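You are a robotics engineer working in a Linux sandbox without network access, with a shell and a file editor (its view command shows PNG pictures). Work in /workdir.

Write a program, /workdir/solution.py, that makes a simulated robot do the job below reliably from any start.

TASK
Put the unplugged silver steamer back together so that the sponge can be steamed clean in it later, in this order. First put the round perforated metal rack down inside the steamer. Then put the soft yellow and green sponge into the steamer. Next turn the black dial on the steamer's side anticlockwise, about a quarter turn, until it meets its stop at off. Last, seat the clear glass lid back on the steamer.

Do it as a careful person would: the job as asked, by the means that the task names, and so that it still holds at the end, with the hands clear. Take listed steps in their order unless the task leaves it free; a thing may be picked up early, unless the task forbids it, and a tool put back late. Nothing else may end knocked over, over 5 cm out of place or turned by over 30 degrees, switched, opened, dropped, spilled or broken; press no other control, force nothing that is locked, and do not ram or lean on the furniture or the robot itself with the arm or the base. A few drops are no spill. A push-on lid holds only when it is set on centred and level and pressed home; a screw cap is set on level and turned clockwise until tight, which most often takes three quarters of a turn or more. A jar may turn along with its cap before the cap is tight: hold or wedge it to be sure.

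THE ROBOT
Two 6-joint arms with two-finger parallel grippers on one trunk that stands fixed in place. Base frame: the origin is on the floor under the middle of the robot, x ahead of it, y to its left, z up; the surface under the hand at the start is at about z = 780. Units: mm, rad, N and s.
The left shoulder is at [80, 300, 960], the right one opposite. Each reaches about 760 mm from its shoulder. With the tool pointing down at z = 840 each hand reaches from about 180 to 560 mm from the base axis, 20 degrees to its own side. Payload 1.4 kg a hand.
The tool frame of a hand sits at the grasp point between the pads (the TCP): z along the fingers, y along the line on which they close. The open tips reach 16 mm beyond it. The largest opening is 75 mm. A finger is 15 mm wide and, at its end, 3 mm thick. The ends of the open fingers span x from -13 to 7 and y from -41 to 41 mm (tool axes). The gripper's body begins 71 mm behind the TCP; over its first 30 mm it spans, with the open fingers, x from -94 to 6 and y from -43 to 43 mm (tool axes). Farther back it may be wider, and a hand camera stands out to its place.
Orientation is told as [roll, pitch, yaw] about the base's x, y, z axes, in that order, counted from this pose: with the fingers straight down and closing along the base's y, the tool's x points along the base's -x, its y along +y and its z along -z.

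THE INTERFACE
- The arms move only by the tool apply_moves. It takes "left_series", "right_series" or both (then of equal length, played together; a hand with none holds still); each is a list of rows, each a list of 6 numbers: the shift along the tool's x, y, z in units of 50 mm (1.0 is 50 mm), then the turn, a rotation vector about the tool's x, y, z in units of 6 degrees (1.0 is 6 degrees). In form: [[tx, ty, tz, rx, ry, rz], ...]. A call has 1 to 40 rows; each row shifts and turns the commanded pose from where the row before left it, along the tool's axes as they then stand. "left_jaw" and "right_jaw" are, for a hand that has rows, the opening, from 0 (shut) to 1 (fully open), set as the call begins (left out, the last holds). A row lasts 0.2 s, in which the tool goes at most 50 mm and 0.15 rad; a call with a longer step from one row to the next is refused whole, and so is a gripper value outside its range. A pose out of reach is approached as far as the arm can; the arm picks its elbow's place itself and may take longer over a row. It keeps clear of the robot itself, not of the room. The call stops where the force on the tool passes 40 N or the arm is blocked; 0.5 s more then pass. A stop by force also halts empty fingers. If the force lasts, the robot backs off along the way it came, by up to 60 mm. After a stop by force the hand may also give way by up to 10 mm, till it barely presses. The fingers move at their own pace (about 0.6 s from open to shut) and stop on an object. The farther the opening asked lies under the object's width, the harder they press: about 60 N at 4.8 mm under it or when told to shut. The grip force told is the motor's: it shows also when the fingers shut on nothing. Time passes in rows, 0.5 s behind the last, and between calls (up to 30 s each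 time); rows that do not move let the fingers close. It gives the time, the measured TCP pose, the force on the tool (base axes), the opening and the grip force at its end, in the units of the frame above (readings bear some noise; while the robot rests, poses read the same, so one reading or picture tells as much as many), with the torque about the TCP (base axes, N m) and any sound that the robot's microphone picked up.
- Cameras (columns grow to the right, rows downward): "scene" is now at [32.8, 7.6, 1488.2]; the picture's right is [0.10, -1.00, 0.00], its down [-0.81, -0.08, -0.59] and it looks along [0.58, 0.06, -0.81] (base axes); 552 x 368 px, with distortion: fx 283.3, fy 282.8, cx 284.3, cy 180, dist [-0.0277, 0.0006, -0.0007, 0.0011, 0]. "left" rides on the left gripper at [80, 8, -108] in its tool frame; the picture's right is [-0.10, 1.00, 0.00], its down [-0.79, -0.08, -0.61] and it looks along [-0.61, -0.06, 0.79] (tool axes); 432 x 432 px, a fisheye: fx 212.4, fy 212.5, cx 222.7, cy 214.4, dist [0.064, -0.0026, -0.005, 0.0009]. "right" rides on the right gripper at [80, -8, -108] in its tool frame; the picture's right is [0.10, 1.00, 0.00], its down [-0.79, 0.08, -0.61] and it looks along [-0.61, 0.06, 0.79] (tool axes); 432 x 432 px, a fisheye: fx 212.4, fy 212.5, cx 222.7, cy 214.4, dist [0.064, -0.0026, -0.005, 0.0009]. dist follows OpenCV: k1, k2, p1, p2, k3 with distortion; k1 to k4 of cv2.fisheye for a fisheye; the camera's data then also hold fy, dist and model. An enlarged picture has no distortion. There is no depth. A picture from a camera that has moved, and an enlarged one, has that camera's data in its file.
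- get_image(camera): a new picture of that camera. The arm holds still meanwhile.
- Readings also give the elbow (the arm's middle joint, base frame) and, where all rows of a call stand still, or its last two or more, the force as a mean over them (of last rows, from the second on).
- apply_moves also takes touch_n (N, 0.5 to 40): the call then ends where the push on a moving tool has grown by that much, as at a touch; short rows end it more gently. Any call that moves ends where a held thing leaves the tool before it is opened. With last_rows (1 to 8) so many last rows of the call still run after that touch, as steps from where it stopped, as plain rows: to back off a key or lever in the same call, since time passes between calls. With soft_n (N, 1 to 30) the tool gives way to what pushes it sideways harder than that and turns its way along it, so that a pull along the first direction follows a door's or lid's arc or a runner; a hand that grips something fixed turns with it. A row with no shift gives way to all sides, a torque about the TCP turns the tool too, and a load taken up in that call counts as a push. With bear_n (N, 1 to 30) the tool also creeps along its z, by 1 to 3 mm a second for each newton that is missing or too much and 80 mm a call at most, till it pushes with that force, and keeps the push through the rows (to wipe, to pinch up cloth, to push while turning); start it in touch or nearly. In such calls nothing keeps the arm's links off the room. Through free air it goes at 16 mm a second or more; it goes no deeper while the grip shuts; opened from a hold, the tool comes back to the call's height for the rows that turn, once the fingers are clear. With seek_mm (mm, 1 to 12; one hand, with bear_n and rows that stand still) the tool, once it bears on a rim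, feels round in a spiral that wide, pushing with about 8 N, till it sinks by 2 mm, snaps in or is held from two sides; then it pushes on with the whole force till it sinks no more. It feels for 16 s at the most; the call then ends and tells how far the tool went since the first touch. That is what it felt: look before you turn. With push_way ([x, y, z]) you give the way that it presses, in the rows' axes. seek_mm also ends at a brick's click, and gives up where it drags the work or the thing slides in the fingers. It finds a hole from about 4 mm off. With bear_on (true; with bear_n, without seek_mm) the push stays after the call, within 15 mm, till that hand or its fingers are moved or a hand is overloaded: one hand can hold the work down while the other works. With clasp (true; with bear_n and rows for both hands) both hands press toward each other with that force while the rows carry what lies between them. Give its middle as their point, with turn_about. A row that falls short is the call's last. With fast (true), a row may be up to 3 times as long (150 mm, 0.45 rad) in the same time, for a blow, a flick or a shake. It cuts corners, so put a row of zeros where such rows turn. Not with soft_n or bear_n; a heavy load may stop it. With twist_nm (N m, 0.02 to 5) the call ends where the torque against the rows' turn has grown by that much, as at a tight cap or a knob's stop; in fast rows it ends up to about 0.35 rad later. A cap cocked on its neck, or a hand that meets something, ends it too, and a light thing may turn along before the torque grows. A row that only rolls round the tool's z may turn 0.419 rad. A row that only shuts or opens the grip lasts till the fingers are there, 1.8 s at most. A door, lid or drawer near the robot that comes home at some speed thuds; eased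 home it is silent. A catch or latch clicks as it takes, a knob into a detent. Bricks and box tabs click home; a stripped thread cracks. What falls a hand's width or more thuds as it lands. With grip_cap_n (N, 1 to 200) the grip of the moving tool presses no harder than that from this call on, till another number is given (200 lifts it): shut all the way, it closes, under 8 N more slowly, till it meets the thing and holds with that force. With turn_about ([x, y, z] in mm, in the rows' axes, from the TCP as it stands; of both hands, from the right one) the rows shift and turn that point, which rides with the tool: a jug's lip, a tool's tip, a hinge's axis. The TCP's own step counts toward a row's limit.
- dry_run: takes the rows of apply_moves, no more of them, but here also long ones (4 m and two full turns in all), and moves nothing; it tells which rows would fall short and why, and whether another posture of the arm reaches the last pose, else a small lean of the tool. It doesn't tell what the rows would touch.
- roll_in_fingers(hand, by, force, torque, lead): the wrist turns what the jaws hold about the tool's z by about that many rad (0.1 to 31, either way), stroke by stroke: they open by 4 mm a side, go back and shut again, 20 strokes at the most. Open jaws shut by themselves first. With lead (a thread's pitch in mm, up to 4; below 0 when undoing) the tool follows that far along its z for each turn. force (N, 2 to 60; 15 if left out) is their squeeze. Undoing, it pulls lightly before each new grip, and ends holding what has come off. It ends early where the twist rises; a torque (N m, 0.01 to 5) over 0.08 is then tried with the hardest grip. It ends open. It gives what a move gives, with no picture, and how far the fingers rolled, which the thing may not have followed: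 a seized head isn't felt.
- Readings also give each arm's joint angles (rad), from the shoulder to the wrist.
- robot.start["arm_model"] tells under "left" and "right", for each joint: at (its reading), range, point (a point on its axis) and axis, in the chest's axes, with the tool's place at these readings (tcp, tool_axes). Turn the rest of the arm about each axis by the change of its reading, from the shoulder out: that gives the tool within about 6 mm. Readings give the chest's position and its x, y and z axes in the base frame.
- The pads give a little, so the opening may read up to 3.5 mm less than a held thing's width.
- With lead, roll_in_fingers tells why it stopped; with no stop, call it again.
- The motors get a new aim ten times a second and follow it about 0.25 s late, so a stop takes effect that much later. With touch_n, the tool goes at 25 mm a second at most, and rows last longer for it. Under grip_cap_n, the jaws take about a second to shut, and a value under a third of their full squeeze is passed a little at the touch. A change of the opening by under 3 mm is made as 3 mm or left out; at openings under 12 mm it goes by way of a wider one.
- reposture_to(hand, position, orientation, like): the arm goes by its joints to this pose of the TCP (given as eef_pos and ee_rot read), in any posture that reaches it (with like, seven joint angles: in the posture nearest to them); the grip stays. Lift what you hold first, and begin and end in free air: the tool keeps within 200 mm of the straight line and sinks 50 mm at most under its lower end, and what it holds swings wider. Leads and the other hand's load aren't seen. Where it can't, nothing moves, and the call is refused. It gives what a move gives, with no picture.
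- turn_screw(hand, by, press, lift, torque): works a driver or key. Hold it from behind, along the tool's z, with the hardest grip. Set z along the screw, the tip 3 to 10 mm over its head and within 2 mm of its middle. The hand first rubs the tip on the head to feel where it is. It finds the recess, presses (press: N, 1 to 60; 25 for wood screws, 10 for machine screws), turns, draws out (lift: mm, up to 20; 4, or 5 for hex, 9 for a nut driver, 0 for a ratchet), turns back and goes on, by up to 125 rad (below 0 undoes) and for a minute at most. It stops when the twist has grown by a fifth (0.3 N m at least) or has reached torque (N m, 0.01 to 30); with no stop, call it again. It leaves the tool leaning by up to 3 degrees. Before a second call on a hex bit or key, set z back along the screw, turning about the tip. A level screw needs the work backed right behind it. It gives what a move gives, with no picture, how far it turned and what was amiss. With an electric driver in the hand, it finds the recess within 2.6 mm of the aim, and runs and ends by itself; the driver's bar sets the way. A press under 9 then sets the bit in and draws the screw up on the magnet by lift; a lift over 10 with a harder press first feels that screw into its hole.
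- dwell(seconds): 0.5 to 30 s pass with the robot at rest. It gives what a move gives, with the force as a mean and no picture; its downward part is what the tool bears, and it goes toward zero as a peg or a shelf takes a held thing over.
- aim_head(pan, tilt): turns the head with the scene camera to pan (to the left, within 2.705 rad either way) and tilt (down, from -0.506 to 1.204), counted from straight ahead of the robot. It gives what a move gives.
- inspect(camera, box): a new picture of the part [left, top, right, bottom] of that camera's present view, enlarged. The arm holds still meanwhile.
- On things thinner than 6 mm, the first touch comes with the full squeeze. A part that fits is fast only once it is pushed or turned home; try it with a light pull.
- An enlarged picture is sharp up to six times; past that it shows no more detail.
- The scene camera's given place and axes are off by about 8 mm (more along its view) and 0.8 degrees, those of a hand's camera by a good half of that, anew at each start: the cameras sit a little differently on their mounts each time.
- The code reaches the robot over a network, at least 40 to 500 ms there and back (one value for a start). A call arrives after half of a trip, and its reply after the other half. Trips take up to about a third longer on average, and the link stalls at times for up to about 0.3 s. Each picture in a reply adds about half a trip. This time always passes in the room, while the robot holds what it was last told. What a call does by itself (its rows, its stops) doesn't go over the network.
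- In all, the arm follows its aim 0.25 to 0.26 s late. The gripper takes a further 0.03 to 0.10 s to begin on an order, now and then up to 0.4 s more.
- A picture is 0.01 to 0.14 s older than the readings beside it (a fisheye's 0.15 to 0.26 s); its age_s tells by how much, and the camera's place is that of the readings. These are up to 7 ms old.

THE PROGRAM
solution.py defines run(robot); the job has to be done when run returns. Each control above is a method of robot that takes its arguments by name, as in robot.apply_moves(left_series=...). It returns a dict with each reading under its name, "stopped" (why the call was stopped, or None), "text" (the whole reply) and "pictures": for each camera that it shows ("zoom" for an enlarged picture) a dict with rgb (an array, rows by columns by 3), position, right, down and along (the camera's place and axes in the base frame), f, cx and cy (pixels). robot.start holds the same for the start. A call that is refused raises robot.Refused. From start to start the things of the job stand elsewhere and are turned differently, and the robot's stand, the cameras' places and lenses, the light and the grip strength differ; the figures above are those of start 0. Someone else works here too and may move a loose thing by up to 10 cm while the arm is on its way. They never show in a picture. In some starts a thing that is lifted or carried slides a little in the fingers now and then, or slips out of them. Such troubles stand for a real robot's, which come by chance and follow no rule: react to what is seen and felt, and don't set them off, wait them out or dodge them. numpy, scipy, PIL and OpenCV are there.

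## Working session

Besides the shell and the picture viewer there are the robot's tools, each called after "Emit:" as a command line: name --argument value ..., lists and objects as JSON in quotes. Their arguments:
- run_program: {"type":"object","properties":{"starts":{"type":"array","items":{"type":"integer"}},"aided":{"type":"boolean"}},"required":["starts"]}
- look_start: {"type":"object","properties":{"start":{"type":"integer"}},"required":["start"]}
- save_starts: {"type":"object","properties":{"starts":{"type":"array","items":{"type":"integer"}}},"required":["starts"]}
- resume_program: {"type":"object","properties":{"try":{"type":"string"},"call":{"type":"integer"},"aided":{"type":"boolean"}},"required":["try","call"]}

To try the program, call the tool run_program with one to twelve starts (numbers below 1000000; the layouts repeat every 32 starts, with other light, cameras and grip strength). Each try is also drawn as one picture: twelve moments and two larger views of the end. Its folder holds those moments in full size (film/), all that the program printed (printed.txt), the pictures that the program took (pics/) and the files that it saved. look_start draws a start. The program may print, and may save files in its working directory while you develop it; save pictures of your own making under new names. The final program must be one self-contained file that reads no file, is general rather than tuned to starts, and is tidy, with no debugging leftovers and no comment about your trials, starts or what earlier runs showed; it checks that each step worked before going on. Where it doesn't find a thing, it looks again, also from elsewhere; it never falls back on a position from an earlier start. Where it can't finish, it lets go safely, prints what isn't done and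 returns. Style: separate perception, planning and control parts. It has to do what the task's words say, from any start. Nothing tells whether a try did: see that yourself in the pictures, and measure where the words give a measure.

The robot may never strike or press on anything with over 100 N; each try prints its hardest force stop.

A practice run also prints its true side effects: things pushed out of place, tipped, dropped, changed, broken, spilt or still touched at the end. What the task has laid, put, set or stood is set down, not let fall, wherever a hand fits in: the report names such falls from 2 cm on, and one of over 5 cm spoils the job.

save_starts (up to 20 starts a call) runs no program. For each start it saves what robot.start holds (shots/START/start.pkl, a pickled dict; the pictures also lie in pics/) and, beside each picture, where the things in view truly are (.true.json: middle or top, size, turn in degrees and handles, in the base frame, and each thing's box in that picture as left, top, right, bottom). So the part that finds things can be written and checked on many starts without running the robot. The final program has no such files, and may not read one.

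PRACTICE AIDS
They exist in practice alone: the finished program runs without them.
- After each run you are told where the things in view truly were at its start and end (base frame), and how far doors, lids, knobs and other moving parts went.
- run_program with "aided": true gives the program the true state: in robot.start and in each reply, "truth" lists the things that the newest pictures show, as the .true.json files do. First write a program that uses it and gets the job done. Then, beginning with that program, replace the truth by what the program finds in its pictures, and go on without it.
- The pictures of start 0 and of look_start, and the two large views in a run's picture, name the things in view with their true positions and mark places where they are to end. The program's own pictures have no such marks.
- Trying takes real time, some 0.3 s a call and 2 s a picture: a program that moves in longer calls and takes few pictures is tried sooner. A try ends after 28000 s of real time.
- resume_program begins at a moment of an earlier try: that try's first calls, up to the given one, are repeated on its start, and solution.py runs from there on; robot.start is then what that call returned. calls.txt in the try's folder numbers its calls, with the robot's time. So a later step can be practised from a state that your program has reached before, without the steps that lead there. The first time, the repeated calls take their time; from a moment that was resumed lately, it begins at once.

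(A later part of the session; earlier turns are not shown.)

View /workdir/dev/v.png

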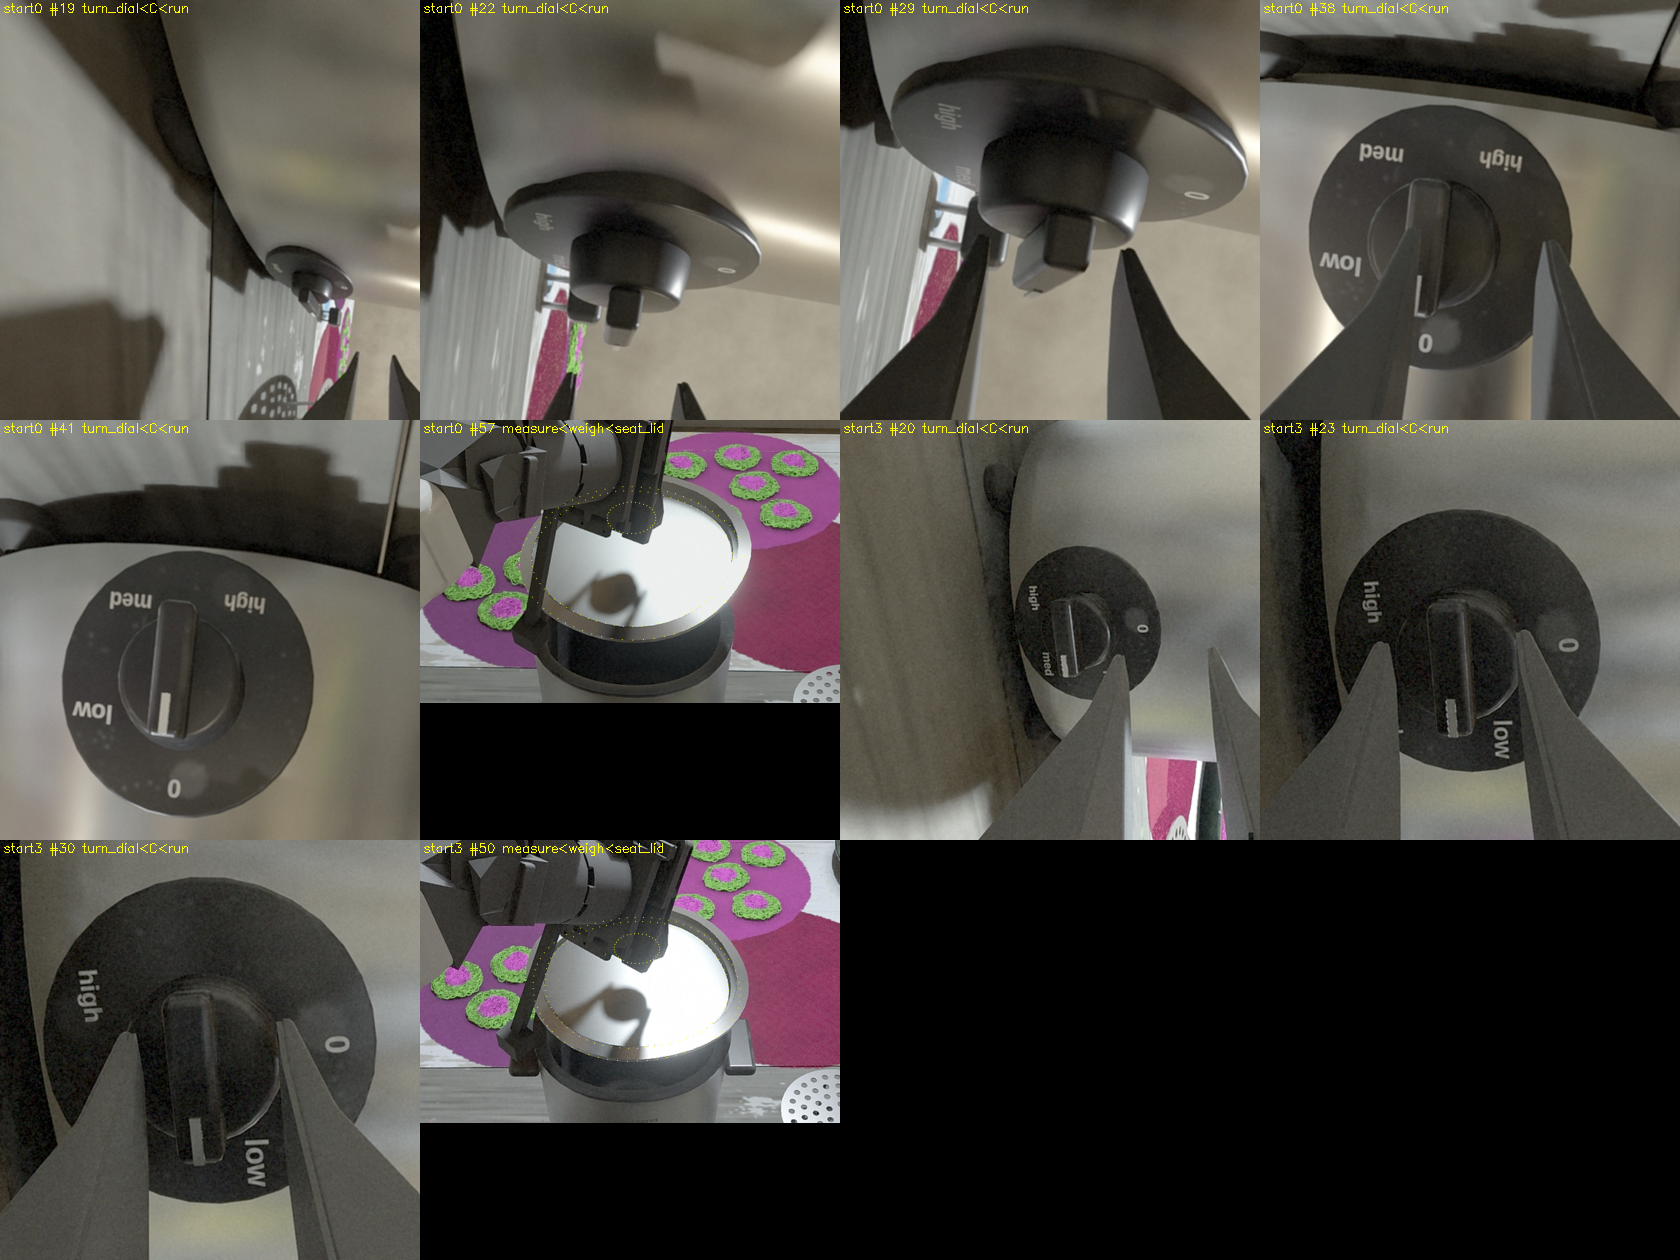

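```bash
cd /workdir; wc -l src/*.py; cat mk.sh; cat src/a_base.py src/b_see.py
```

```text
  130 src/a_base.py
  150 src/b_see.py
  134 src/b_things.py
  225 src/c_plan.py
  153 src/c_steps.py
  197 src/d_hand.py
  317 src/e_job.py
   72 src/hooks.py
   32 src/x1.py
   16 src/x2.py
   14 src/x3.py
 1440 total
#!/bin/sh
cd /workdir/src; cat a_base.py b_see.py b_things.py c_plan.py c_steps.py d_hand.py e_job.py "$@" > ../solution.py; python -m pyflakes ../solution.py 2>/dev/null; python -c "import ast;ast.parse(open('../solution.py').read())"
"""Puts the steamer together: rack in, sponge in, dial to off, lid on.

Lengths are in mm, angles in rad. A frame is a 4 x 4 pose; most functions also take stacks of them.
The frames of the things:
  steamer  middle of the rim, x out through the dial, z up
  dial     on the steamer's axis, z out through the dial, x to the right and y up as one faces it
  rack     middle of the plate's top, x toward a leg, z up
  sponge   middle, x along its length, z through the green face
  lid      middle of the rim's underside, z through the knob
"""
import math

import cv2
import numpy as np
from scipy.spatial.transform import Rotation

rad = math.radians
X, Y, Z = np.eye(3)

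TABLE_Z = 780.0
TRUNK_FRONT, TRUNK_TOP = 150.0, 900.0
RIM_HEIGHT, RIM_INNER, RIM_OUTER = 240.0, 90.0, 107.0
POT_DEPTH = 185.0
DIAL_DROP, DIAL_PLATE_RADIUS = 188.0, 35.5
DIAL_PLATE, DIAL_FACE, DIAL_BAR = 104.5, 115.0, 125.0
DIAL = np.array([[0, 0, 1, 0], [1, 0, 0, 0], [0, 1, 0, -DIAL_DROP], [0, 0, 0, 1]])
RACK_RADIUS, RACK_HEIGHT = 80.0, 60.0
SPONGE_HALF = np.array([45.0, 30.0, 16.0])
LID_RADIUS, LID_SKIRT, KNOB_HEIGHT = 107.0, 12.0, 55.0
RESTING_Z = {'steamer': TABLE_Z + RIM_HEIGHT, 'rack': TABLE_Z + RACK_HEIGHT,
             'sponge': TABLE_Z + SPONGE_HALF[2], 'lid': TABLE_Z}


class Trouble(Exception):
    """A step could not be done."""


# ---------------------------------------------------------------- geometry

def norm(v):
    return np.linalg.norm(v, axis=-1)


def unit(v):
    return np.asarray(v, float) / (norm(v)[..., None] + 1e-12)


def heading(angle):
    return np.stack([np.cos(angle), np.sin(angle), np.zeros_like(angle, float)], -1)


def azimuth(v):
    return np.arctan2(v[..., 1], v[..., 0])


def wrap(angle, period=2 * math.pi):
    return (angle + period / 2) % period - period / 2


def rotation(vector):
    return Rotation.from_rotvec(np.array(vector, float)).as_matrix()


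def frame(position=(0, 0, 0), axes=np.eye(3)):
    T = np.zeros(np.broadcast_shapes(np.shape(position)[:-1], np.shape(axes)[:-2]) + (4, 4))
    T[..., :3, :3], T[..., :3, 3], T[..., 3, 3] = axes, position, 1
    return T


def origin(T):
    return T[..., :3, 3]


def axis(T, index):
    return T[..., :3, index]


def tilt(T):
    return np.arccos(np.clip(T[..., 2, 2], -1, 1))


def place(T, points):
    return points @ np.swapaxes(T[..., :3, :3], -1, -2) + T[..., None, :3, 3]


def moved(T, shift=(0, 0, 0), turn=(0, 0, 0)):
    """The frame shifted, and turned about its own origin, both in base axes."""
    return frame(origin(T) + shift, rotation(turn) @ T[..., :3, :3])


def turn_between(A, B):
    return Rotation.from_matrix(B[..., :3, :3] @ np.swapaxes(A[..., :3, :3], -1, -2)).as_rotvec()


def turns_about_z(period, count):
    return frame(axes=rotation(Z * period * (np.arange(count)[:, None] - count // 2) / count))


def tool_axes(bearing, dip, roll=0.0):
    """Fingers along a bearing, dipping below level; at roll 0 the hand camera hangs underneath."""
    z = heading(bearing) * math.cos(dip) - Z * math.sin(dip)
    y = heading(bearing + math.pi / 2)
    return np.c_[np.cross(y, z), y, z] @ rotation(Z * roll)


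def columns(*parts):
    return np.column_stack(parts)


def outside(value, low, high):
    return value - np.clip(value, low, high)


def search(score, start, spread, rounds=12, count=200):
    """Climbs a batched score by the cross-entropy method; returns the best parameters and their score."""
    random = np.random.default_rng(0)
    mean, scale = np.array(start, float), np.array(spread, float)
    best, shape = mean, np.eye(len(mean))
    for _ in range(rounds):
        steps = random.standard_normal((count, len(mean))) @ np.linalg.cholesky(shape).T
        trials = np.vstack([best, mean, mean + steps * scale])
        values = score(trials)
        order = np.argsort(-values)
        best, value = trials[order[0]], values[order[0]]
        elite = trials[order[:count // 8]]
        offsets = (elite - mean) / np.maximum(scale, 1e-9)
        shape = 0.3 * shape + 0.7 * offsets.T @ offsets / len(elite) + 1e-9 * np.eye(len(mean))
        mean = elite.mean(0)
    return best, float(value)


# ---------------------------------------------------------------- perception

class View:
    """A picture with its camera, and maps of its edges."""

    def __init__(self, picture, correction=np.eye(4)):
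        self.data = picture
        self.camera = correction @ frame(picture['position'], np.c_[picture['right'], picture['down'], picture['along']])
        self.colour = np.asarray(picture['rgb'], np.float32) / 255
        self.brightness = self.colour.mean(2)
        red, green, blue = np.moveaxis(cv2.GaussianBlur(self.colour, (0, 0), 1.0), 2, 0)
        total = red + green + blue + 0.03
        self.spongy = np.clip(np.minimum(green - blue, 2 * green - 1.3 * red) / total, 0, 0.2) * 5
        self.pale = np.minimum(np.minimum(red, green), blue) ** 0.5
        self.edges, self.fields = self.find_edges(), {}

    def project(self, points):
        x, y, z = np.moveaxis((points - origin(self.camera)) @ self.camera[:3, :3], -1, 0)
        lens, k = self.data.get('model'), self.data.get('dist')
        if lens == 'fisheye':
            r = np.hypot(x, y) + 1e-9
            angle = np.minimum(np.arctan2(r, z), 1.6)
            scale = angle * np.polyval([*k[::-1], 1], angle ** 2) / r
            x, y = x * scale, y * scale
        else:
            x, y = x / np.maximum(z, 1), y / np.maximum(z, 1)
            if k is not None:
                r2 = np.minimum(x * x + y * y, 4)
                scale = np.polyval([k[4], k[1], k[0], 1], r2) + 2 * (k[2] * y + k[3] * x)
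                x, y = x * scale + k[3] * r2, y * scale + k[2] * r2
        f = self.data['f']
        return np.stack([self.data['cx'] + f * x, self.data['cy'] + self.data.get('fy', f) * y], -1).astype(np.float32)

    def sample(self, image, points):
        pixels = self.project(points)
        return cv2.remap(image, pixels[..., 0], pixels[..., 1], cv2.INTER_LINEAR)

    def contrast(self, image, frames, inside, around):
        """For each frame: how much higher an image reads at some of its points than at others."""
        return self.sample(image, place(frames, inside)).mean(-1) - self.sample(image, place(frames, around)).mean(-1)

    def pixels_per_mm(self, point):
        return self.data['f'] / norm(point - origin(self.camera))

    def find_edges(self):
        """Thin edges, each as the doubled angle of its normal, weighted by how far it stands out of the grain."""
        image = cv2.GaussianBlur(np.sqrt(self.colour + 0.01), (0, 0), 0.9)
        gx, gy = cv2.Sobel(image, -1, 1, 0) / 8, cv2.Sobel(image, -1, 0, 1) / 8
        doubled = ((gx + 1j * gy) ** 2).mean(2)
        strength = np.sqrt(np.abs(doubled))
        gradient = np.sqrt(doubled) * 3e4
        thin = cv2.Canny(gradient.real.astype(np.int16), gradient.imag.astype(np.int16), 1, 1, L2gradient=True) > 0
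        grain = 3 * np.median(strength[self.brightness > 0.02]) + 0.002
        doubled *= thin / (strength ** 2 + grain ** 2)
        return np.dstack([doubled.real, doubled.imag]).astype(np.float32)

    def along_edges(self, frames, outline, blur):
        """For each frame and each stroke of an outline: 1 where the picture has an edge that runs along it."""
        if blur not in self.fields:
            near, around = (cv2.GaussianBlur(self.edges, (0, 0), width) for width in (blur, 3 * blur + 3))
            self.fields[blur] = (near - around) * (3.4 * blur)
        start, end = (self.project(place(frames, outline[:, i])) for i in (0, 1))
        field = cv2.remap(self.fields[blur], start[..., 0], start[..., 1], cv2.INTER_LINEAR)
        dx, dy = np.moveaxis(end - start, -1, 0)
        match = (field[..., 0] * (dy * dy - dx * dx) - field[..., 1] * 2 * dx * dy) / (dx * dx + dy * dy + 1e-9)
        return np.clip(match, -0.3, 1)

    def support(self, frames, outline, blur):
        """For each frame: the share of the outline's visible strokes that lie on edges."""
        eye = ((origin(self.camera) - origin(frames))[:, None] @ frames[:, :3, :3])[:, 0]
        visible = eye @ outline[:, 2].T >= (outline[:, 0] * outline[:, 2]).sum(1)
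        return (self.along_edges(frames, outline, blur) * visible).sum(-1) / np.maximum(visible.sum(-1), 1)


def strokes(points, directions):
    """An outline: short strokes along the edges of a thing, each as its two ends and the side it is seen from."""
    return np.stack([points, points + 0.5 * unit(directions), 0 * points], 1)


def seen_from(side, outline):
    return outline + np.outer([0, 0, 1], side)


def ring(radius, height=0.0, count=72, centre=(0, 0, 0), phase=0.0, bulge=0.0):
    """A ring about z; it may bulge toward four corners, as the rims of the steamer and of its lid do."""
    def at(angles):
        return heading(angles) * (radius - bulge * np.cos(4 * angles))[:, None] + Z * height + centre
    angles = np.arange(count) * 2 * math.pi / count + phase
    return strokes(at(angles), at(angles + 0.01) - at(angles - 0.01))


def segment(a, b, count=8):
    return strokes(np.linspace(a, b, count), np.subtract(b, a))


def rectangle(half_x, half_y, centre, rounding=0.0, count=8):
    x, y = X * half_x, Y * half_y
    sides = [(y * side, x - X * rounding) for side in (-1, 1)] + [(x * side, y - Y * rounding) for side in (-1, 1)]
    return np.vstack([segment(centre + middle - half, centre + middle + half, count) for middle, half in sides])


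def disc(radius, height=0.0, count=40):
    """Points spread evenly over a disc."""
    index = np.arange(count)
    return heading(index * 2.4) * radius * np.sqrt((index[:, None] + 0.5) / count) + Z * height


def refine(view, outline, guess, shift, turn, blurs, cue=None):
    """Moves a frame, by about the given shift and turn on each of its axes, till its outline lies on the edges.

    Returns the frame and the share of the outline that the picture supports.
    """
    spread = np.r_[np.broadcast_to(shift, 3), np.broadcast_to(turn, 3)]

    def frames(x):
        return guess @ frame(x[..., :3] * spread[:3], rotation(x[..., 3:] * spread[3:]))

    def score(x, blur):
        value = view.support(frames(x), outline, blur) - 0.003 * norm(x) ** 2 - norm(outside(x, -3, 3))
        return value if cue is None else value + cue(view, frames(x))

    x = np.zeros(6)
    for level, blur in enumerate(blurs):
        x = search(lambda x: score(x, blur), x, [0.5 ** level] * 6, rounds=10, count=120)[0]
    return frames(x), float(view.support(frames(x)[None], outline, blurs[-1])[0])


def peaks(view, frames, scores, apart, count):
    """The best frames that lie at least so many pixels from each other."""
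    pixels, scores, best = view.project(origin(frames)), scores.copy(), []
    for _ in range(count):
        index = np.argmax(scores)
        best.append(frames[index])
        scores[norm(pixels - pixels[index]) < apart] = -np.inf
    return best


def locate(view, outline, guess, reach, turn, cue=None, depth=8.0, blur=4.0):
    """Scans across the line of sight around a guess and refines the best matches."""
    sight = unit(origin(guess) - origin(view.camera))
    across = unit(np.cross(sight, axis(view.camera, 1)))
    step = max(blur / view.pixels_per_mm(origin(guess)), reach / 20)
    span = np.arange(-int(reach / step), int(reach / step) + 1) * step
    grid = np.stack(np.meshgrid(span, span, [-depth, 0, depth]), -1).reshape(-1, 3)
    frames = moved(guess, grid @ [across, np.cross(sight, across), sight])
    scores = view.support(frames, outline, blur) + (0 if cue is None else cue(view, frames))
    fits = [refine(view, outline, start, depth, turn, (blur, blur / 2, 1.3), cue)
            for start in peaks(view, frames, scores, 3 * blur, 4)]
    return max(fits, key=lambda fit: fit[1] + (0 if cue is None else cue(view, fit[0][None])[0]))
```

```bash
cd /workdir; cat src/b_things.py
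```

```text
def sponge_outline():
    """The far edges of the green top, and on the near sides the seam under the green and the lower edge."""
    parts = []
    for out, along, reach, half in ((X, Y, 46.5, 24), (-X, Y, 46.5, 24), (Y, X, 31.5, 39), (-Y, X, 31.5, 39)):
        for side, middle in ((-out, out * 1.5 + Z * 15.7), (out, Z * 10.4), (out, -out * 0.7 - Z * 14.5)):
            middle = middle + out * reach
            parts.append(seen_from(side, segment(middle - along * half, middle + along * half, 10)))
    return np.vstack(parts)


RACK_EDGE = ring(RACK_RADIUS, count=90)
HOLE_CENTRES = np.vstack([heading(np.arange(count) * 2 * math.pi / count - rad(17.2)) * radius
                          for count, radius in ((6, 18), (12, 34), (18, 50), (24, 66))])
RACK_HOLES = np.vstack([ring(4, count=4, centre=centre, phase=i) for i, centre in enumerate(HOLE_CENTRES)])
STEAMER_RIM = np.vstack([ring(107.7, -0.6, bulge=1.5), ring(93.1, -1.7, bulge=1.5)])
STEAMER_HANDLES = np.vstack([seen_from(Y * side + Z * 0.6, rectangle(half, 11, np.array([0, reach * side, height]), 3, 6))
                             for side in (-1, 1) for half, reach, height in ((34.5, 119.5, -30), (36.5, 123, -43))])
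FINGER_OUTLINE_OFFSET = np.array([1.2, -0.8, -3.3])
LID_OUTLINE = np.vstack([ring(106.6, 13, bulge=1.5), ring(94.2, 16.7, bulge=1.5), ring(22, 56, 36)])


def dark_inside(view, frames):
    return -view.contrast(view.pale, frames, disc(80), ring(101, count=24)[:, 0])


def pale_plate(view, frames):
    return view.contrast(view.pale, frames, disc(76), ring(92, count=24)[:, 0])


def dark_knob(view, frames):
    return -view.contrast(view.pale, frames, disc(17, 56, 12), ring(36, 56, 16)[:, 0])


def sponge_colour(view, frames):
    return 0.5 * view.contrast(view.spongy, frames, disc(1, count=24) * [44, 28, 0] + Z * 15, ring(68, 5, 16)[:, 0])


class Shape:
    """How a thing looks: a coarse outline to find it by, a fine one to measure it by, and a cue of its shades.

    The fine outline repeats with the period; the coarse one is tried at so many turns within it.
    """

    def __init__(self, coarse, fine, cue, period, turns=1):
        self.coarse, self.fine, self.cue, self.period, self.turns = coarse, fine, cue, period, turns

    def candidates(self, view, height, count=3):
        """The likeliest places of the thing anywhere on the table."""
        x, y = np.meshgrid(np.arange(150.0, 800, 6), np.arange(-600.0, 600, 6))
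        frames = frame(np.c_[x.ravel(), y.ravel(), np.full(x.size, height)])
        likely = frames[np.argsort(-self.cue(view, frames))[:1500], None]
        likely = (likely @ turns_about_z(self.period, self.turns)).reshape(-1, 4, 4)
        return peaks(view, likely, view.support(likely, self.coarse, 1.6) + self.cue(view, likely), 15, count)

    def measure(self, view, guess, reach, lean, depth=8.0, turned=False):
        """The thing's frame near a guess and its support; with turned, the guess says nothing of its turn."""
        T = locate(view, self.coarse, guess, reach, [lean, lean, 0.06], self.cue, depth)[0]
        if turned:
            frames = T @ turns_about_z(self.period, round(self.period / rad(1.5)))
            T = frames[np.argmax(view.support(frames, self.fine, 2.0))]
        return refine(view, self.fine, T, [2, 2, depth / 2], [lean / 2, lean / 2, 0.03], (3.0, 2.0, 1.3))


SHAPES = {'steamer': Shape(STEAMER_RIM, np.vstack([STEAMER_RIM, STEAMER_HANDLES]), dark_inside, math.pi),
          'rack': Shape(RACK_EDGE, np.vstack([RACK_EDGE, RACK_HOLES]), pale_plate, math.pi / 3),
          'sponge': Shape(sponge_outline(), sponge_outline(), sponge_colour, math.pi, 12),
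          'lid': Shape(LID_OUTLINE, LID_OUTLINE, dark_knob, math.pi / 2, 3)}


def finger_outline(opening):
    edges = (((7, 2.2, 14), (7, 7.4, -14), 10), ((7, 11.3, -22), (7, 23, -52), 10),
             ((-9.1, 0, 14), (-27.7, 0, -12), 6), ((7, 0.3, 15.8), (7, 2.2, 15.8), 2))
    return np.vstack([segment((a + Y * opening / 2) * [1, side, 1], (b + Y * opening / 2) * [1, side, 1], count)
                      for side in (-1, 1) for a, b, count in edges])


def mount_error(view, tool, opening):
    """The shift, in tool axes, from where a hand camera is said to sit to where its own fingers show it to be."""
    seen, support = refine(view, finger_outline(opening), tool, 3, 0, (8.0, 4.0, 2.0, 1.3))
    return FINGER_OUTLINE_OFFSET - origin(np.linalg.inv(tool) @ seen), support


def levelling(camera, rack):
    """The correction of the scene camera that makes the rack, as it was seen, stand level on the table."""
    turn = rotation(np.cross(axis(rack, 2), Z))
    sight = turn @ (origin(rack) - origin(camera))
    way = unit(sight) - Z
    shift = way * (RESTING_Z['rack'] - origin(camera)[2] - sight[2]) / way[2]
    return frame(origin(camera) + shift, turn) @ frame(-origin(camera))


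def upright(T, height):
    return frame(origin(T) * [1, 1, 0] + Z * height, rotation(Z * azimuth(axis(T, 0))))


def legs_shown(view, rack):
    """How well a view from the side shows legs where the rack's frame has them."""
    legs = np.vstack([segment(out * 56 - Z * 12, out * 47 - Z * 52, 14) for out in heading(np.arange(3) * 2 * math.pi / 3)])
    across = unit(np.cross(origin(rack) - origin(view.camera), Z))
    shifts = np.arange(-7.0, 7.1, 0.5)[:, None] * across
    return float(np.max(sum(view.support(moved(rack, shifts + across * side), legs, 1.5) for side in (-2.2, 2.2))) / 2)


def rack_inside(view, steamer):
    """The rack's frame in the steamer, at any lean that it can rest at, found by its holes; and its support."""
    middle = origin(steamer) - Z * (POT_DEPTH - RACK_HEIGHT - 2)
    scale, shade = view.pixels_per_mm(middle), np.log(view.brightness + 0.02)
    spots = np.tanh(12 * (cv2.GaussianBlur(shade, (0, 0), 5.5 * scale) - cv2.GaussianBlur(shade, (0, 0), 2.4 * scale)))

    def on_holes(view, frames):
        return view.sample(spots, place(frames, HOLE_CENTRES)).mean(-1)

    leans = [heading(way) * lean for lean in np.radians(np.arange(0, 57, 7))
             for way in np.linspace(0, 2 * math.pi, 1 + int(45 * lean), endpoint=False)]
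    span = np.arange(-21, 22, 3.5)
    shifts = np.array([[x, y, 0] for x in span for y in span])
    starts = []
    for lean in leans:
        near = shifts[norm(shifts) < 9 + 18 * norm(lean)]
        frames = (frame(middle + near, rotation(lean))[:, None] @ turns_about_z(math.pi / 3, 15)).reshape(-1, 4, 4)
        scores = on_holes(view, frames)
        starts.append((scores.max(), frames[np.argmax(scores)]))
    starts.sort(key=lambda start: -start[0])
    fits = [refine(view, SHAPES['rack'].fine, T, [2, 2, 6], [0.06, 0.06, 0.04], (2.5, 1.6, 1.2), on_holes) for _, T in starts[:8]]
    return max(fits, key=lambda fit: fit[1])


def dial_plate(view, dial, reach):
    """The dial's frame near a guess, found by the round plate behind it; and its support."""
    ahead = frame(Z * DIAL_PLATE)
    T, support = locate(view, ring(DIAL_PLATE_RADIUS, count=60), dial @ ahead, reach, [0.04, 0.04, 0])
    return T @ np.linalg.inv(ahead), support
```

```bash
cd /workdir; cat src/c_plan.py src/c_steps.py
```

```text
# ---------------------------------------------------------------- planning

def corner(a, b):
    """Signed distance to the region where both signed distances are negative."""
    return np.hypot(np.maximum(a, 0), np.maximum(b, 0)) + np.minimum(np.maximum(a, b), 0)


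def distance_to(name, thing, points):
    x, y, z = np.moveaxis((points - origin(thing)) @ thing[:3, :3], -1, 0)
    r = np.hypot(x, y)
    if name == 'steamer':
        wall = corner(np.maximum(r - RIM_OUTER + np.minimum(-0.03 * z, 4), RIM_INNER + 0.04 * z - r), z)
        return np.minimum(wall, corner(corner(np.abs(np.abs(y) - 118) - 17, np.abs(x) - 38), np.abs(z + 38) - 10))
    if name == 'dial':
        return corner(r - 17, np.abs(z - 112) - 13)
    if name == 'sponge':
        return corner(corner(np.abs(x) - SPONGE_HALF[0], np.abs(y) - SPONGE_HALF[1]), np.abs(z) - SPONGE_HALF[2])
    if name == 'rack':
        return corner(r - RACK_RADIUS, z)
    return np.minimum(corner(r - LID_RADIUS, z - 38 + 24 * (r / LID_RADIUS) ** 2), corner(r - 22, z - 63))


def limb_distance(points, start, end):
    limb, offset = (end - start)[:, None], points - start[:, None]
    share = np.clip((offset * limb).sum(-1) / (limb * limb).sum(-1), 0, 1)[..., None]
    return norm(offset - share * limb)


def hand_spheres(opening, side):
    """Spheres (x, y, z, radius) that cover the fingers, the gripper and its camera, in the tool frame."""
    spheres = [[-44, 0, z, 31] for z in (-110, -130, -150)] + [[-82, 0, -104, 14], [-44, 0, -170, 38]]
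    spheres += [[x, side * 6, -128, 8] for x in range(-5, 75, 12)] + [[88, side * 8, -128, 21]]
    finger_edges = (((6, 1.5, 13), (6, 5, -15)), ((6, 9, -26), (6, 25, -58)), ((-6, 1.5, 13), (-30, 5, -12)),
                    ((-45, 9, -24), (-90, 25, -59)), ((6, 25, -66), (-90, 25, -66)))
    for sign in (-1, 1):
        for a, b in finger_edges:
            spheres += [[x, sign * (y + opening / 2), z, 2] for x, y, z in np.linspace(a, b, 4)]
        spheres += [[x, sign * 39, z, 4] for x in (2, -21, -44, -67, -90) for z in (-75, -92)]
        spheres += [[x, sign * 14, z, 4] for x in (2, -90) for z in (-75, -92)]
    spheres = np.array(spheres, float)
    spheres[:, 3] += 4 + 0.04 * norm(spheres[:, :3])
    return spheres


def load_spheres(name, hold):
    """Spheres that cover a thing held at the given frame within the tool frame."""
    around = heading(np.arange(24) * math.pi / 12)
    if name == 'rack':
        legs = around[::8]
        points = np.vstack([around * RACK_RADIUS, legs * 52 - Z * 30, legs * 46 - Z * 57])
    elif name == 'lid':
        points = around * LID_RADIUS
    else:
        points = np.array([[x, y, z] for x in (-1, 0, 1) for y in (-1, 1) for z in (-1, 1)]) * SPONGE_HALF
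    return np.c_[place(hold, points), np.full(len(points), 4.5)]


class Arm:
    """Kinematics of one arm. Its bias takes a pose as the motors read it to the pose that the cameras see."""

    JOINTS = [0, 1, 3, 4, 5, 6]

    def __init__(self, start, name):
        model, chest = start['arm_model'][name], np.array(start['chest position'])
        at, point, span, axes = (np.array(model[key], float)[self.JOINTS] for key in ('at', 'point', 'range', 'axis'))
        self.side = 1 if name == 'left' else -1
        self.at, self.points = at, point + chest
        self.crosses = [np.cross(np.eye(3), unit(a)) for a in axes]
        self.end = frame(model['tcp'] + chest, Rotation.from_matrix(np.array(model['tool_axes']).T).as_matrix())
        self.hard_limits, self.limits = span.T + [[0.01], [-0.01]], span.T + [[0.08], [-0.08]]
        self.hard_limits[0, 2], self.limits[0, 2] = 0.27, 0.45
        self.forget_bias()

    def forget_bias(self):
        self.bias_shift, self.bias_turn = np.zeros(3), np.zeros(3)

    def biased(self, reading):
        return moved(reading, self.bias_shift, self.bias_turn)

    def set_bias(self, reading, seen):
        self.bias_shift, self.bias_turn = origin(seen) - origin(reading), turn_between(reading, seen)

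    def chain(self, q):
        """Tool frames, as they would be read, and joint places for a stack of postures."""
        R, t, joints = np.tile(np.eye(3), (len(q), 1, 1)), np.zeros((len(q), 3)), []
        for i, K in enumerate(self.crosses):
            joints.append(R @ self.points[i] + t)
            angle = (q[:, i] - self.at[i])[:, None, None]
            R = R @ (np.eye(3) + np.sin(angle) * K + (1 - np.cos(angle)) * (K @ K))
            t = joints[-1] - R @ self.points[i]
        return frame(t, R) @ self.end, np.stack(joints, 1)

    def tool(self, q):
        return self.biased(self.chain(q[None])[0][0])

    def body(self, q, spheres):
        """Tool frames; centres and radii of spheres that cover the hand and the arm; their distance to the robot."""
        reading, joints = self.chain(q)
        T = self.biased(reading)
        shoulder, elbow, wrist, knuckle = np.moveaxis(joints[:, 1:5] + self.bias_shift, 1, 0)
        hand = np.concatenate([place(T, spheres[:, :3]), np.stack([knuckle, (knuckle + wrist) / 2], 1)], 1)
        forearm = np.stack([wrist + (elbow - wrist) * share for share in np.linspace(0, 1, 6)], 1)
        points = np.concatenate([hand, forearm], 1)
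        distance = corner(points[..., 0] - TRUNK_FRONT, points[..., 2] - TRUNK_TOP)
        distance[:, :-6] = np.minimum(distance[:, :-6], limb_distance(hand, shoulder, elbow) - 65)
        return T, points, np.r_[spheres[:, 3], 45, 45, [52] * 6], distance

    def bearing(self, point):
        return azimuth(point - self.points[0])

    def seeds(self, point, count=12, roll=0.0, spread=2.0):
        """Postures to start a search from: toward a point, with the tool rolled by about so much."""
        swing, last = -self.side * self.bearing(point), -self.side * roll
        return np.random.default_rng(0).uniform([swing - 0.3, 0.2, 0.5, 0.0, 0.9, last - spread],
                                                [swing + 0.3, 1.0, 1.6, 1.2, 2.2, last + spread], (count, 6))

    def solve(self, residual, seeds, rounds=40):
        """Least squares over the joints from several seeds at once; returns the postures and misfits, best first."""
        low, high = self.limits
        q = np.clip(np.atleast_2d(seeds), low, high)
        damping, r = np.full(len(q), 300.0), residual(q)
        for _ in range(rounds):
            nudged = residual((q[:, None] + 1e-4 * np.eye(6)).reshape(-1, 6)).reshape(len(q), 6, -1)
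            J = (nudged - r[:, None]) / 1e-4
            slope = (J @ r[..., None])[..., 0]
            free = ~(((q <= low) & (slope > 0)) | ((q >= high) & (slope < 0)))
            J = J * free[..., None]
            normal = J @ J.transpose(0, 2, 1) + damping[:, None, None] * np.eye(6)
            step = -np.linalg.solve(normal, (slope * free)[..., None])[..., 0]
            trial = np.clip(q + step * np.minimum(1, 0.4 / (np.abs(step).max(1, keepdims=True) + 1e-9)), low, high)
            trial_r = residual(trial)
            better = norm(trial_r) < norm(r)
            q[better], r[better] = trial[better], trial_r[better]
            damping = np.clip(np.where(better, damping / 3, damping * 5), 1e-2, 1e9)
            if np.abs(step).max() < 2e-4:
                break
        order = np.argsort(norm(r))
        return q[order], norm(r)[order]


def pose_goal(target, stiffness=100.0):
    """Residuals that draw the tool to a frame; the stiffness weighs turns against shifts."""
    return lambda T: columns(origin(T) - origin(target), stiffness * (T - target)[:, :3, :3].reshape(-1, 9))


class Planner:
    """Finds postures and paths for one arm, with a given opening and load, among given things."""

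    def __init__(self, arm, things, opening, load=None, without=None, margin=0.0):
        self.arm, self.margin = arm, margin
        self.things = {name: thing for name, thing in things.items() if name != without}
        self.spheres = hand_spheres(opening, arm.side)
        if load is not None:
            self.spheres = np.vstack([self.spheres, load_spheres(*load)])

    def gaps(self, q):
        """Tool frames, and how far each sphere of the arm is from the nearest thing."""
        T, points, radii, distance = self.arm.body(q, self.spheres)
        distance = np.minimum(distance, points[..., 2] - TABLE_Z - np.clip(0.1 * norm(points - origin(T)[:, None]) - 7, -5, 10))
        for name, thing in self.things.items():
            distance = np.minimum(distance, distance_to(name, thing, points))
        return T, distance - radii - self.margin

    def posture(self, goal, seeds, near=None):
        """The posture that best meets a goal and keeps clear; and its misfit."""
        def residual(q):
            T, gaps = self.gaps(q)
            return columns(goal(T), 2 * np.minimum(gaps, 0), 20 * (q - (q if near is None else near)))

        if np.ndim(seeds) == 2:
            seeds = np.vstack([seeds, self.arm.solve(lambda q: goal(self.arm.biased(self.arm.chain(q)[0])), seeds, 8)[0]])
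        postures, misfits = self.arm.solve(residual, seeds)
        return postures[0], float(misfits[0])

    def track(self, goals, q):
        """Postures that meet one goal after another, each near the one before; and the worst misfit."""
        path, worst = [], 0.0
        for goal in goals:
            q, misfit = self.posture(goal, q, near=q)
            path.append(q)
            worst = max(worst, misfit)
        return path, worst

    def line(self, q, shift, stiffness=60.0):
        """Postures that shift the tool along a straight line; and the worst misfit."""
        start, count = self.arm.tool(q), math.ceil(norm(shift) / 20)
        return self.track([pose_goal(moved(start, shift * (i + 1) / count), stiffness) for i in range(count)], q)

    def route(self, start, end, berth=40.0):
        """A path through free air: the straight one in joint space, bent where it passes too near to something."""
        share = np.linspace(0, 1, 21)[1:, None]

        def paths(bends):
            bent = np.sin(math.pi * share) * bends[:, None, :6] + np.sin(2 * math.pi * share) * bends[:, None, 6:]
            return np.clip(start + share * (end - start) + bent, *self.arm.hard_limits)

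        def score(bends):
            gaps = self.gaps(paths(bends).reshape(-1, 6))[1].min(1).reshape(len(bends), -1)
            crowding = np.maximum(berth - gaps, 0) ** 2 + 20 * np.maximum(8 - gaps, 0) ** 2
            return -crowding.mean(1) - 400 * norm(bends) ** 2

        bends = np.zeros(12)
        if score(bends[None])[0] < -10:
            bends = search(score, bends, [0.25] * 6 + [0.12] * 6, rounds=12, count=64)[0]
        return list(paths(bends[None])[0])


def plan_rest(arm):
    """A posture swung out to the side, clear of the work and of the scene camera's view."""
    bearing = arm.side * rad(62)
    target = frame(arm.points[0] * [1, 1, 0] + heading(bearing) * 370 + Z * 1010, tool_axes(bearing, rad(60)))
    return Planner(arm, {}, 75).posture(pose_goal(target), arm.seeds(origin(target), 4))[0]


def plan_look(planner, point, eye):
    """A posture from which the hand camera, as near to the given eye as it gets, sees a point past the fingers."""
    side = planner.arm.side
    lens, gaze = np.array([[80.0, 8.0 * side, -108.0]]), unit([-0.35, -0.04 * side, 0.94])

    def goal(T):
        camera = place(T, lens)[:, 0]
        return columns(0.25 * (camera - eye), 70 * (T[:, :3, :3] @ gaze - unit(point - camera)))
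    return planner.posture(goal, planner.arm.seeds(point))



def held(hold, goal):
    """Turns a goal for a held thing's frames into one for the tool's."""
    return lambda T: goal(T @ hold)


def level_goal(point, stiffness=150.0):
    return lambda T: columns(origin(T) - point, stiffness * (axis(T, 2) - Z))


def plan_grasp(planner, goals, seeds, back, up):
    """Of several goals with their costs, the one that is best to reach and to leave.

    Returns its index, the grasp's posture and the posture that stands off from it.
    """
    plans = []
    for index, (goal, cost) in enumerate(goals):
        if plans and cost > min(plan[0] for plan in plans):
            continue
        q, misfit = planner.posture(goal, seeds)
        way, worst = planner.line(q, -back * axis(planner.arm.tool(q), 2) + up * Z)
        plans.append((cost + misfit + worst, misfit, index, q, way[-1]))
    _, misfit, *plan = min(plans, key=lambda plan: plan[0])
    if misfit > 40:
        raise Trouble('it is out of reach')
    return plan


def rack_hold(slant, leg):
    """The rack in the fingers: its middle lies at a slant from the tool's z, a leg so far round from the pinch."""
    toward = np.array([math.sin(slant), 0, math.cos(slant)])
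    x = np.array([math.sin(leg - slant), 0, -math.cos(leg - slant)])
    return frame(60 * toward, np.c_[x, np.cross(Y, x), Y])


def pinch_goal(rack, hold):
    """The fingers pinch the plate's edge, one above the other; they may dip where the hand needs room."""
    target = rack @ np.linalg.inv(hold)
    return lambda T: columns(origin(T) - origin(target), 120 * (axis(T, 0) - axis(target, 0)),
                             30 * (axis(T, 2) - axis(target, 2) + 0.1 * Z))


def plan_rack_grasp(planner, rack, slant):
    """Returns the rack's frame by the leg to grasp it near, its hold, and the posture that stands off."""
    choices = []
    for leg, cost in ((25, 0), (34, 2), (-35, 4), (43, 6), (-44, 8), (55, 16)):
        for turned in rack @ turns_about_z(2 * math.pi, 3):
            hold = rack_hold(slant, rad(leg))
            aside = abs(wrap(azimuth(axis(turned @ np.linalg.inv(hold), 2)) - planner.arm.bearing(origin(rack))))
            choices += [(turned, hold, cost + 3 * aside)] * int(aside < rad(80))
    choices.sort(key=lambda choice: choice[2])
    seeds = planner.arm.seeds(origin(rack), 6, math.pi / 2, 0.3)
    index, _, ready = plan_grasp(planner, [(pinch_goal(*c[:2]), c[2]) for c in choices], seeds, 50, 0)
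    return *choices[index][:2], ready


def plan_rack_entry(planner, hold):
    """Postures that lower the rack, nearly on edge, from above the rim to the steamer's floor; and their misfit."""
    rim = origin(planner.things['steamer'])

    def standing(R):
        lean = tilt(R)
        lowest = origin(R)[:, 2] - RACK_RADIUS * np.sin(np.minimum(lean, math.pi / 2))
        return columns(0.7 * (lowest - rim[2] + POT_DEPTH), 0.2 * (origin(R) - rim)[:, :2], 14 * (lean - rad(60)),
                       57 * np.maximum(lean - rad(82), 0), 12 * (axis(R, 2)[:, 0] + 0.55))

    q, misfit = planner.posture(held(hold, standing), planner.arm.seeds(rim, 12, 0.0, 0.5))
    low = planner.arm.tool(q) @ hold

    def raised(lift):
        return held(hold, lambda R: columns((origin(R) - origin(low) - Z * lift) * [0.6, 0.6, 1], 60 * (axis(R, 2) - axis(low, 2))))

    return planner.track([raised(lift) for lift in range(20, 240, 20)], q)[0][::-1] + [q], misfit


def plan_rack_push(planner, start, end):
    """Postures that bring the shut fingertips from above the rim to a start and press on to an end; and their miss."""
    rim = origin(planner.things['steamer'])
    above = (start + rim) / 2 * [1, 1, 0] + Z * (rim[2] + 45)

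    def tip_goal(point, weight):
        return lambda T: (place(T, 15 * Z[None])[:, 0] - point) * [1, 1, weight]

    q = planner.posture(tip_goal(above, 1), planner.arm.seeds(rim, 14))[0]
    q = planner.posture(tip_goal(end, 0.3), planner.posture(tip_goal(start, 0.3), q)[0])[0]
    reached = place(planner.arm.tool(q), 15 * Z[None])[0]
    points = np.vstack([np.linspace(reached, start + Z * 15, 5)[1:], np.linspace(start + Z * 15, above, 5)[1:]])
    return planner.track([tip_goal(point, 0.6) for point in points], q)[0][::-1] + [q], norm(reached - end)


def sponge_hold(dip):
    """The sponge in the fingers, taken near one end with the tool dipping so much; the rest extends under the camera."""
    return np.linalg.inv(frame([24, 0, 6], tool_axes(0.0, dip)))


def plan_sponge_entry(planner, hold, floor):
    """Postures that lower the sponge from above the rim till it touches the floor's height; and their misfit."""
    rim = origin(planner.things['steamer'])
    corners = np.array([[x, y, z] for x in (-1, 1) for y in (-1, 1) for z in (-1, 1)]) * (SPONGE_HALF - 2)

    def lying(S):
        return columns(place(S, corners)[..., 2].min(1) - floor, 0.15 * (origin(S) - rim)[:, :2],
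                       8 * axis(S, 0)[:, 2], 30 * axis(S, 1)[:, 2], 80 * np.maximum(tilt(S) - rad(62), 0))

    q, misfit = planner.posture(held(hold, lying), planner.arm.seeds(rim, 8, 0.0, 0.4))
    low = planner.arm.tool(q) @ hold

    def raised(lift):
        return held(hold, lambda S: columns((origin(S) - origin(low) - Z * lift) * [0.5, 0.5, 1], 30 * (S - low)[:, :3, :3].reshape(-1, 9)))

    return planner.track([raised(lift) for lift in range(20, 180, 20)], q)[0][::-1] + [q], misfit


def dial_goal(dial, turn, off=0.0):
    """The pads lie on the dial's bar as it stands after a turn; the fingers may lean within the bar's plane."""
    bar = dial @ frame(axes=rotation(Z * turn))
    tip = np.array([[7.0, 0, 15], [-7, 0, 15], [-24, 0, -8]])

    def goal(T):
        local = np.linalg.inv(bar) @ T
        corners = place(local, tip)
        pad = corners[:, :2].mean(1) - 4 * axis(local, 2)
        across = axis(local, 1)
        return columns(0.5 * pad[:, 0], pad[:, 1], corners[..., 2].min(1) - DIAL_FACE - off,
                       120 * across[:, 0], 45 * across[:, 2], 12 * (axis(local, 2) + Z),
                       60 * np.maximum(axis(local, 2)[:, 2] + 0.7, 0))
    return goal


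def plan_dial(planner, dial, start, end):
    """Postures that come in to the dial and those that turn it from start to end; and their worst misfit."""
    plans = []
    for roll in (-math.pi / 2, math.pi / 2):
        seeds = planner.arm.seeds(origin(dial) + axis(dial, 2) * DIAL_BAR, 8, roll - start, 0.4)
        q = planner.posture(dial_goal(dial, start), seeds)[0]
        turning, misfit = planner.track([dial_goal(dial, turn) for turn in np.linspace(start, end, 11)], q)
        leaving, worst = planner.track([dial_goal(dial, start, off) for off in (10, 20, 30)], q)
        plans.append((leaving[::-1] + [q], turning, max(misfit, worst)))
    return min(plans, key=lambda plan: plan[2])


def knob_goal(lid, dip):
    """The fingers take the lid's knob from its sides, from any bearing, with the camera underneath."""
    knob = origin(lid) + axis(lid, 2) * KNOB_HEIGHT
    return lambda T: columns(origin(T) - knob, 150 * axis(T, 1)[:, 2], 90 * (axis(T, 2)[:, 2] + math.sin(dip)),
                             90 * (axis(T, 0)[:, 2] + math.cos(dip)))


def plan_lid_seat(planner, hold, lift):
    """The posture that holds the lid level, so far above its seat; and its misfit."""
    home = origin(planner.things['steamer']) + Z * (lift - LID_SKIRT)
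    return planner.posture(held(hold, level_goal(home)), planner.arm.seeds(home, 6, 0.0, 0.4))
```

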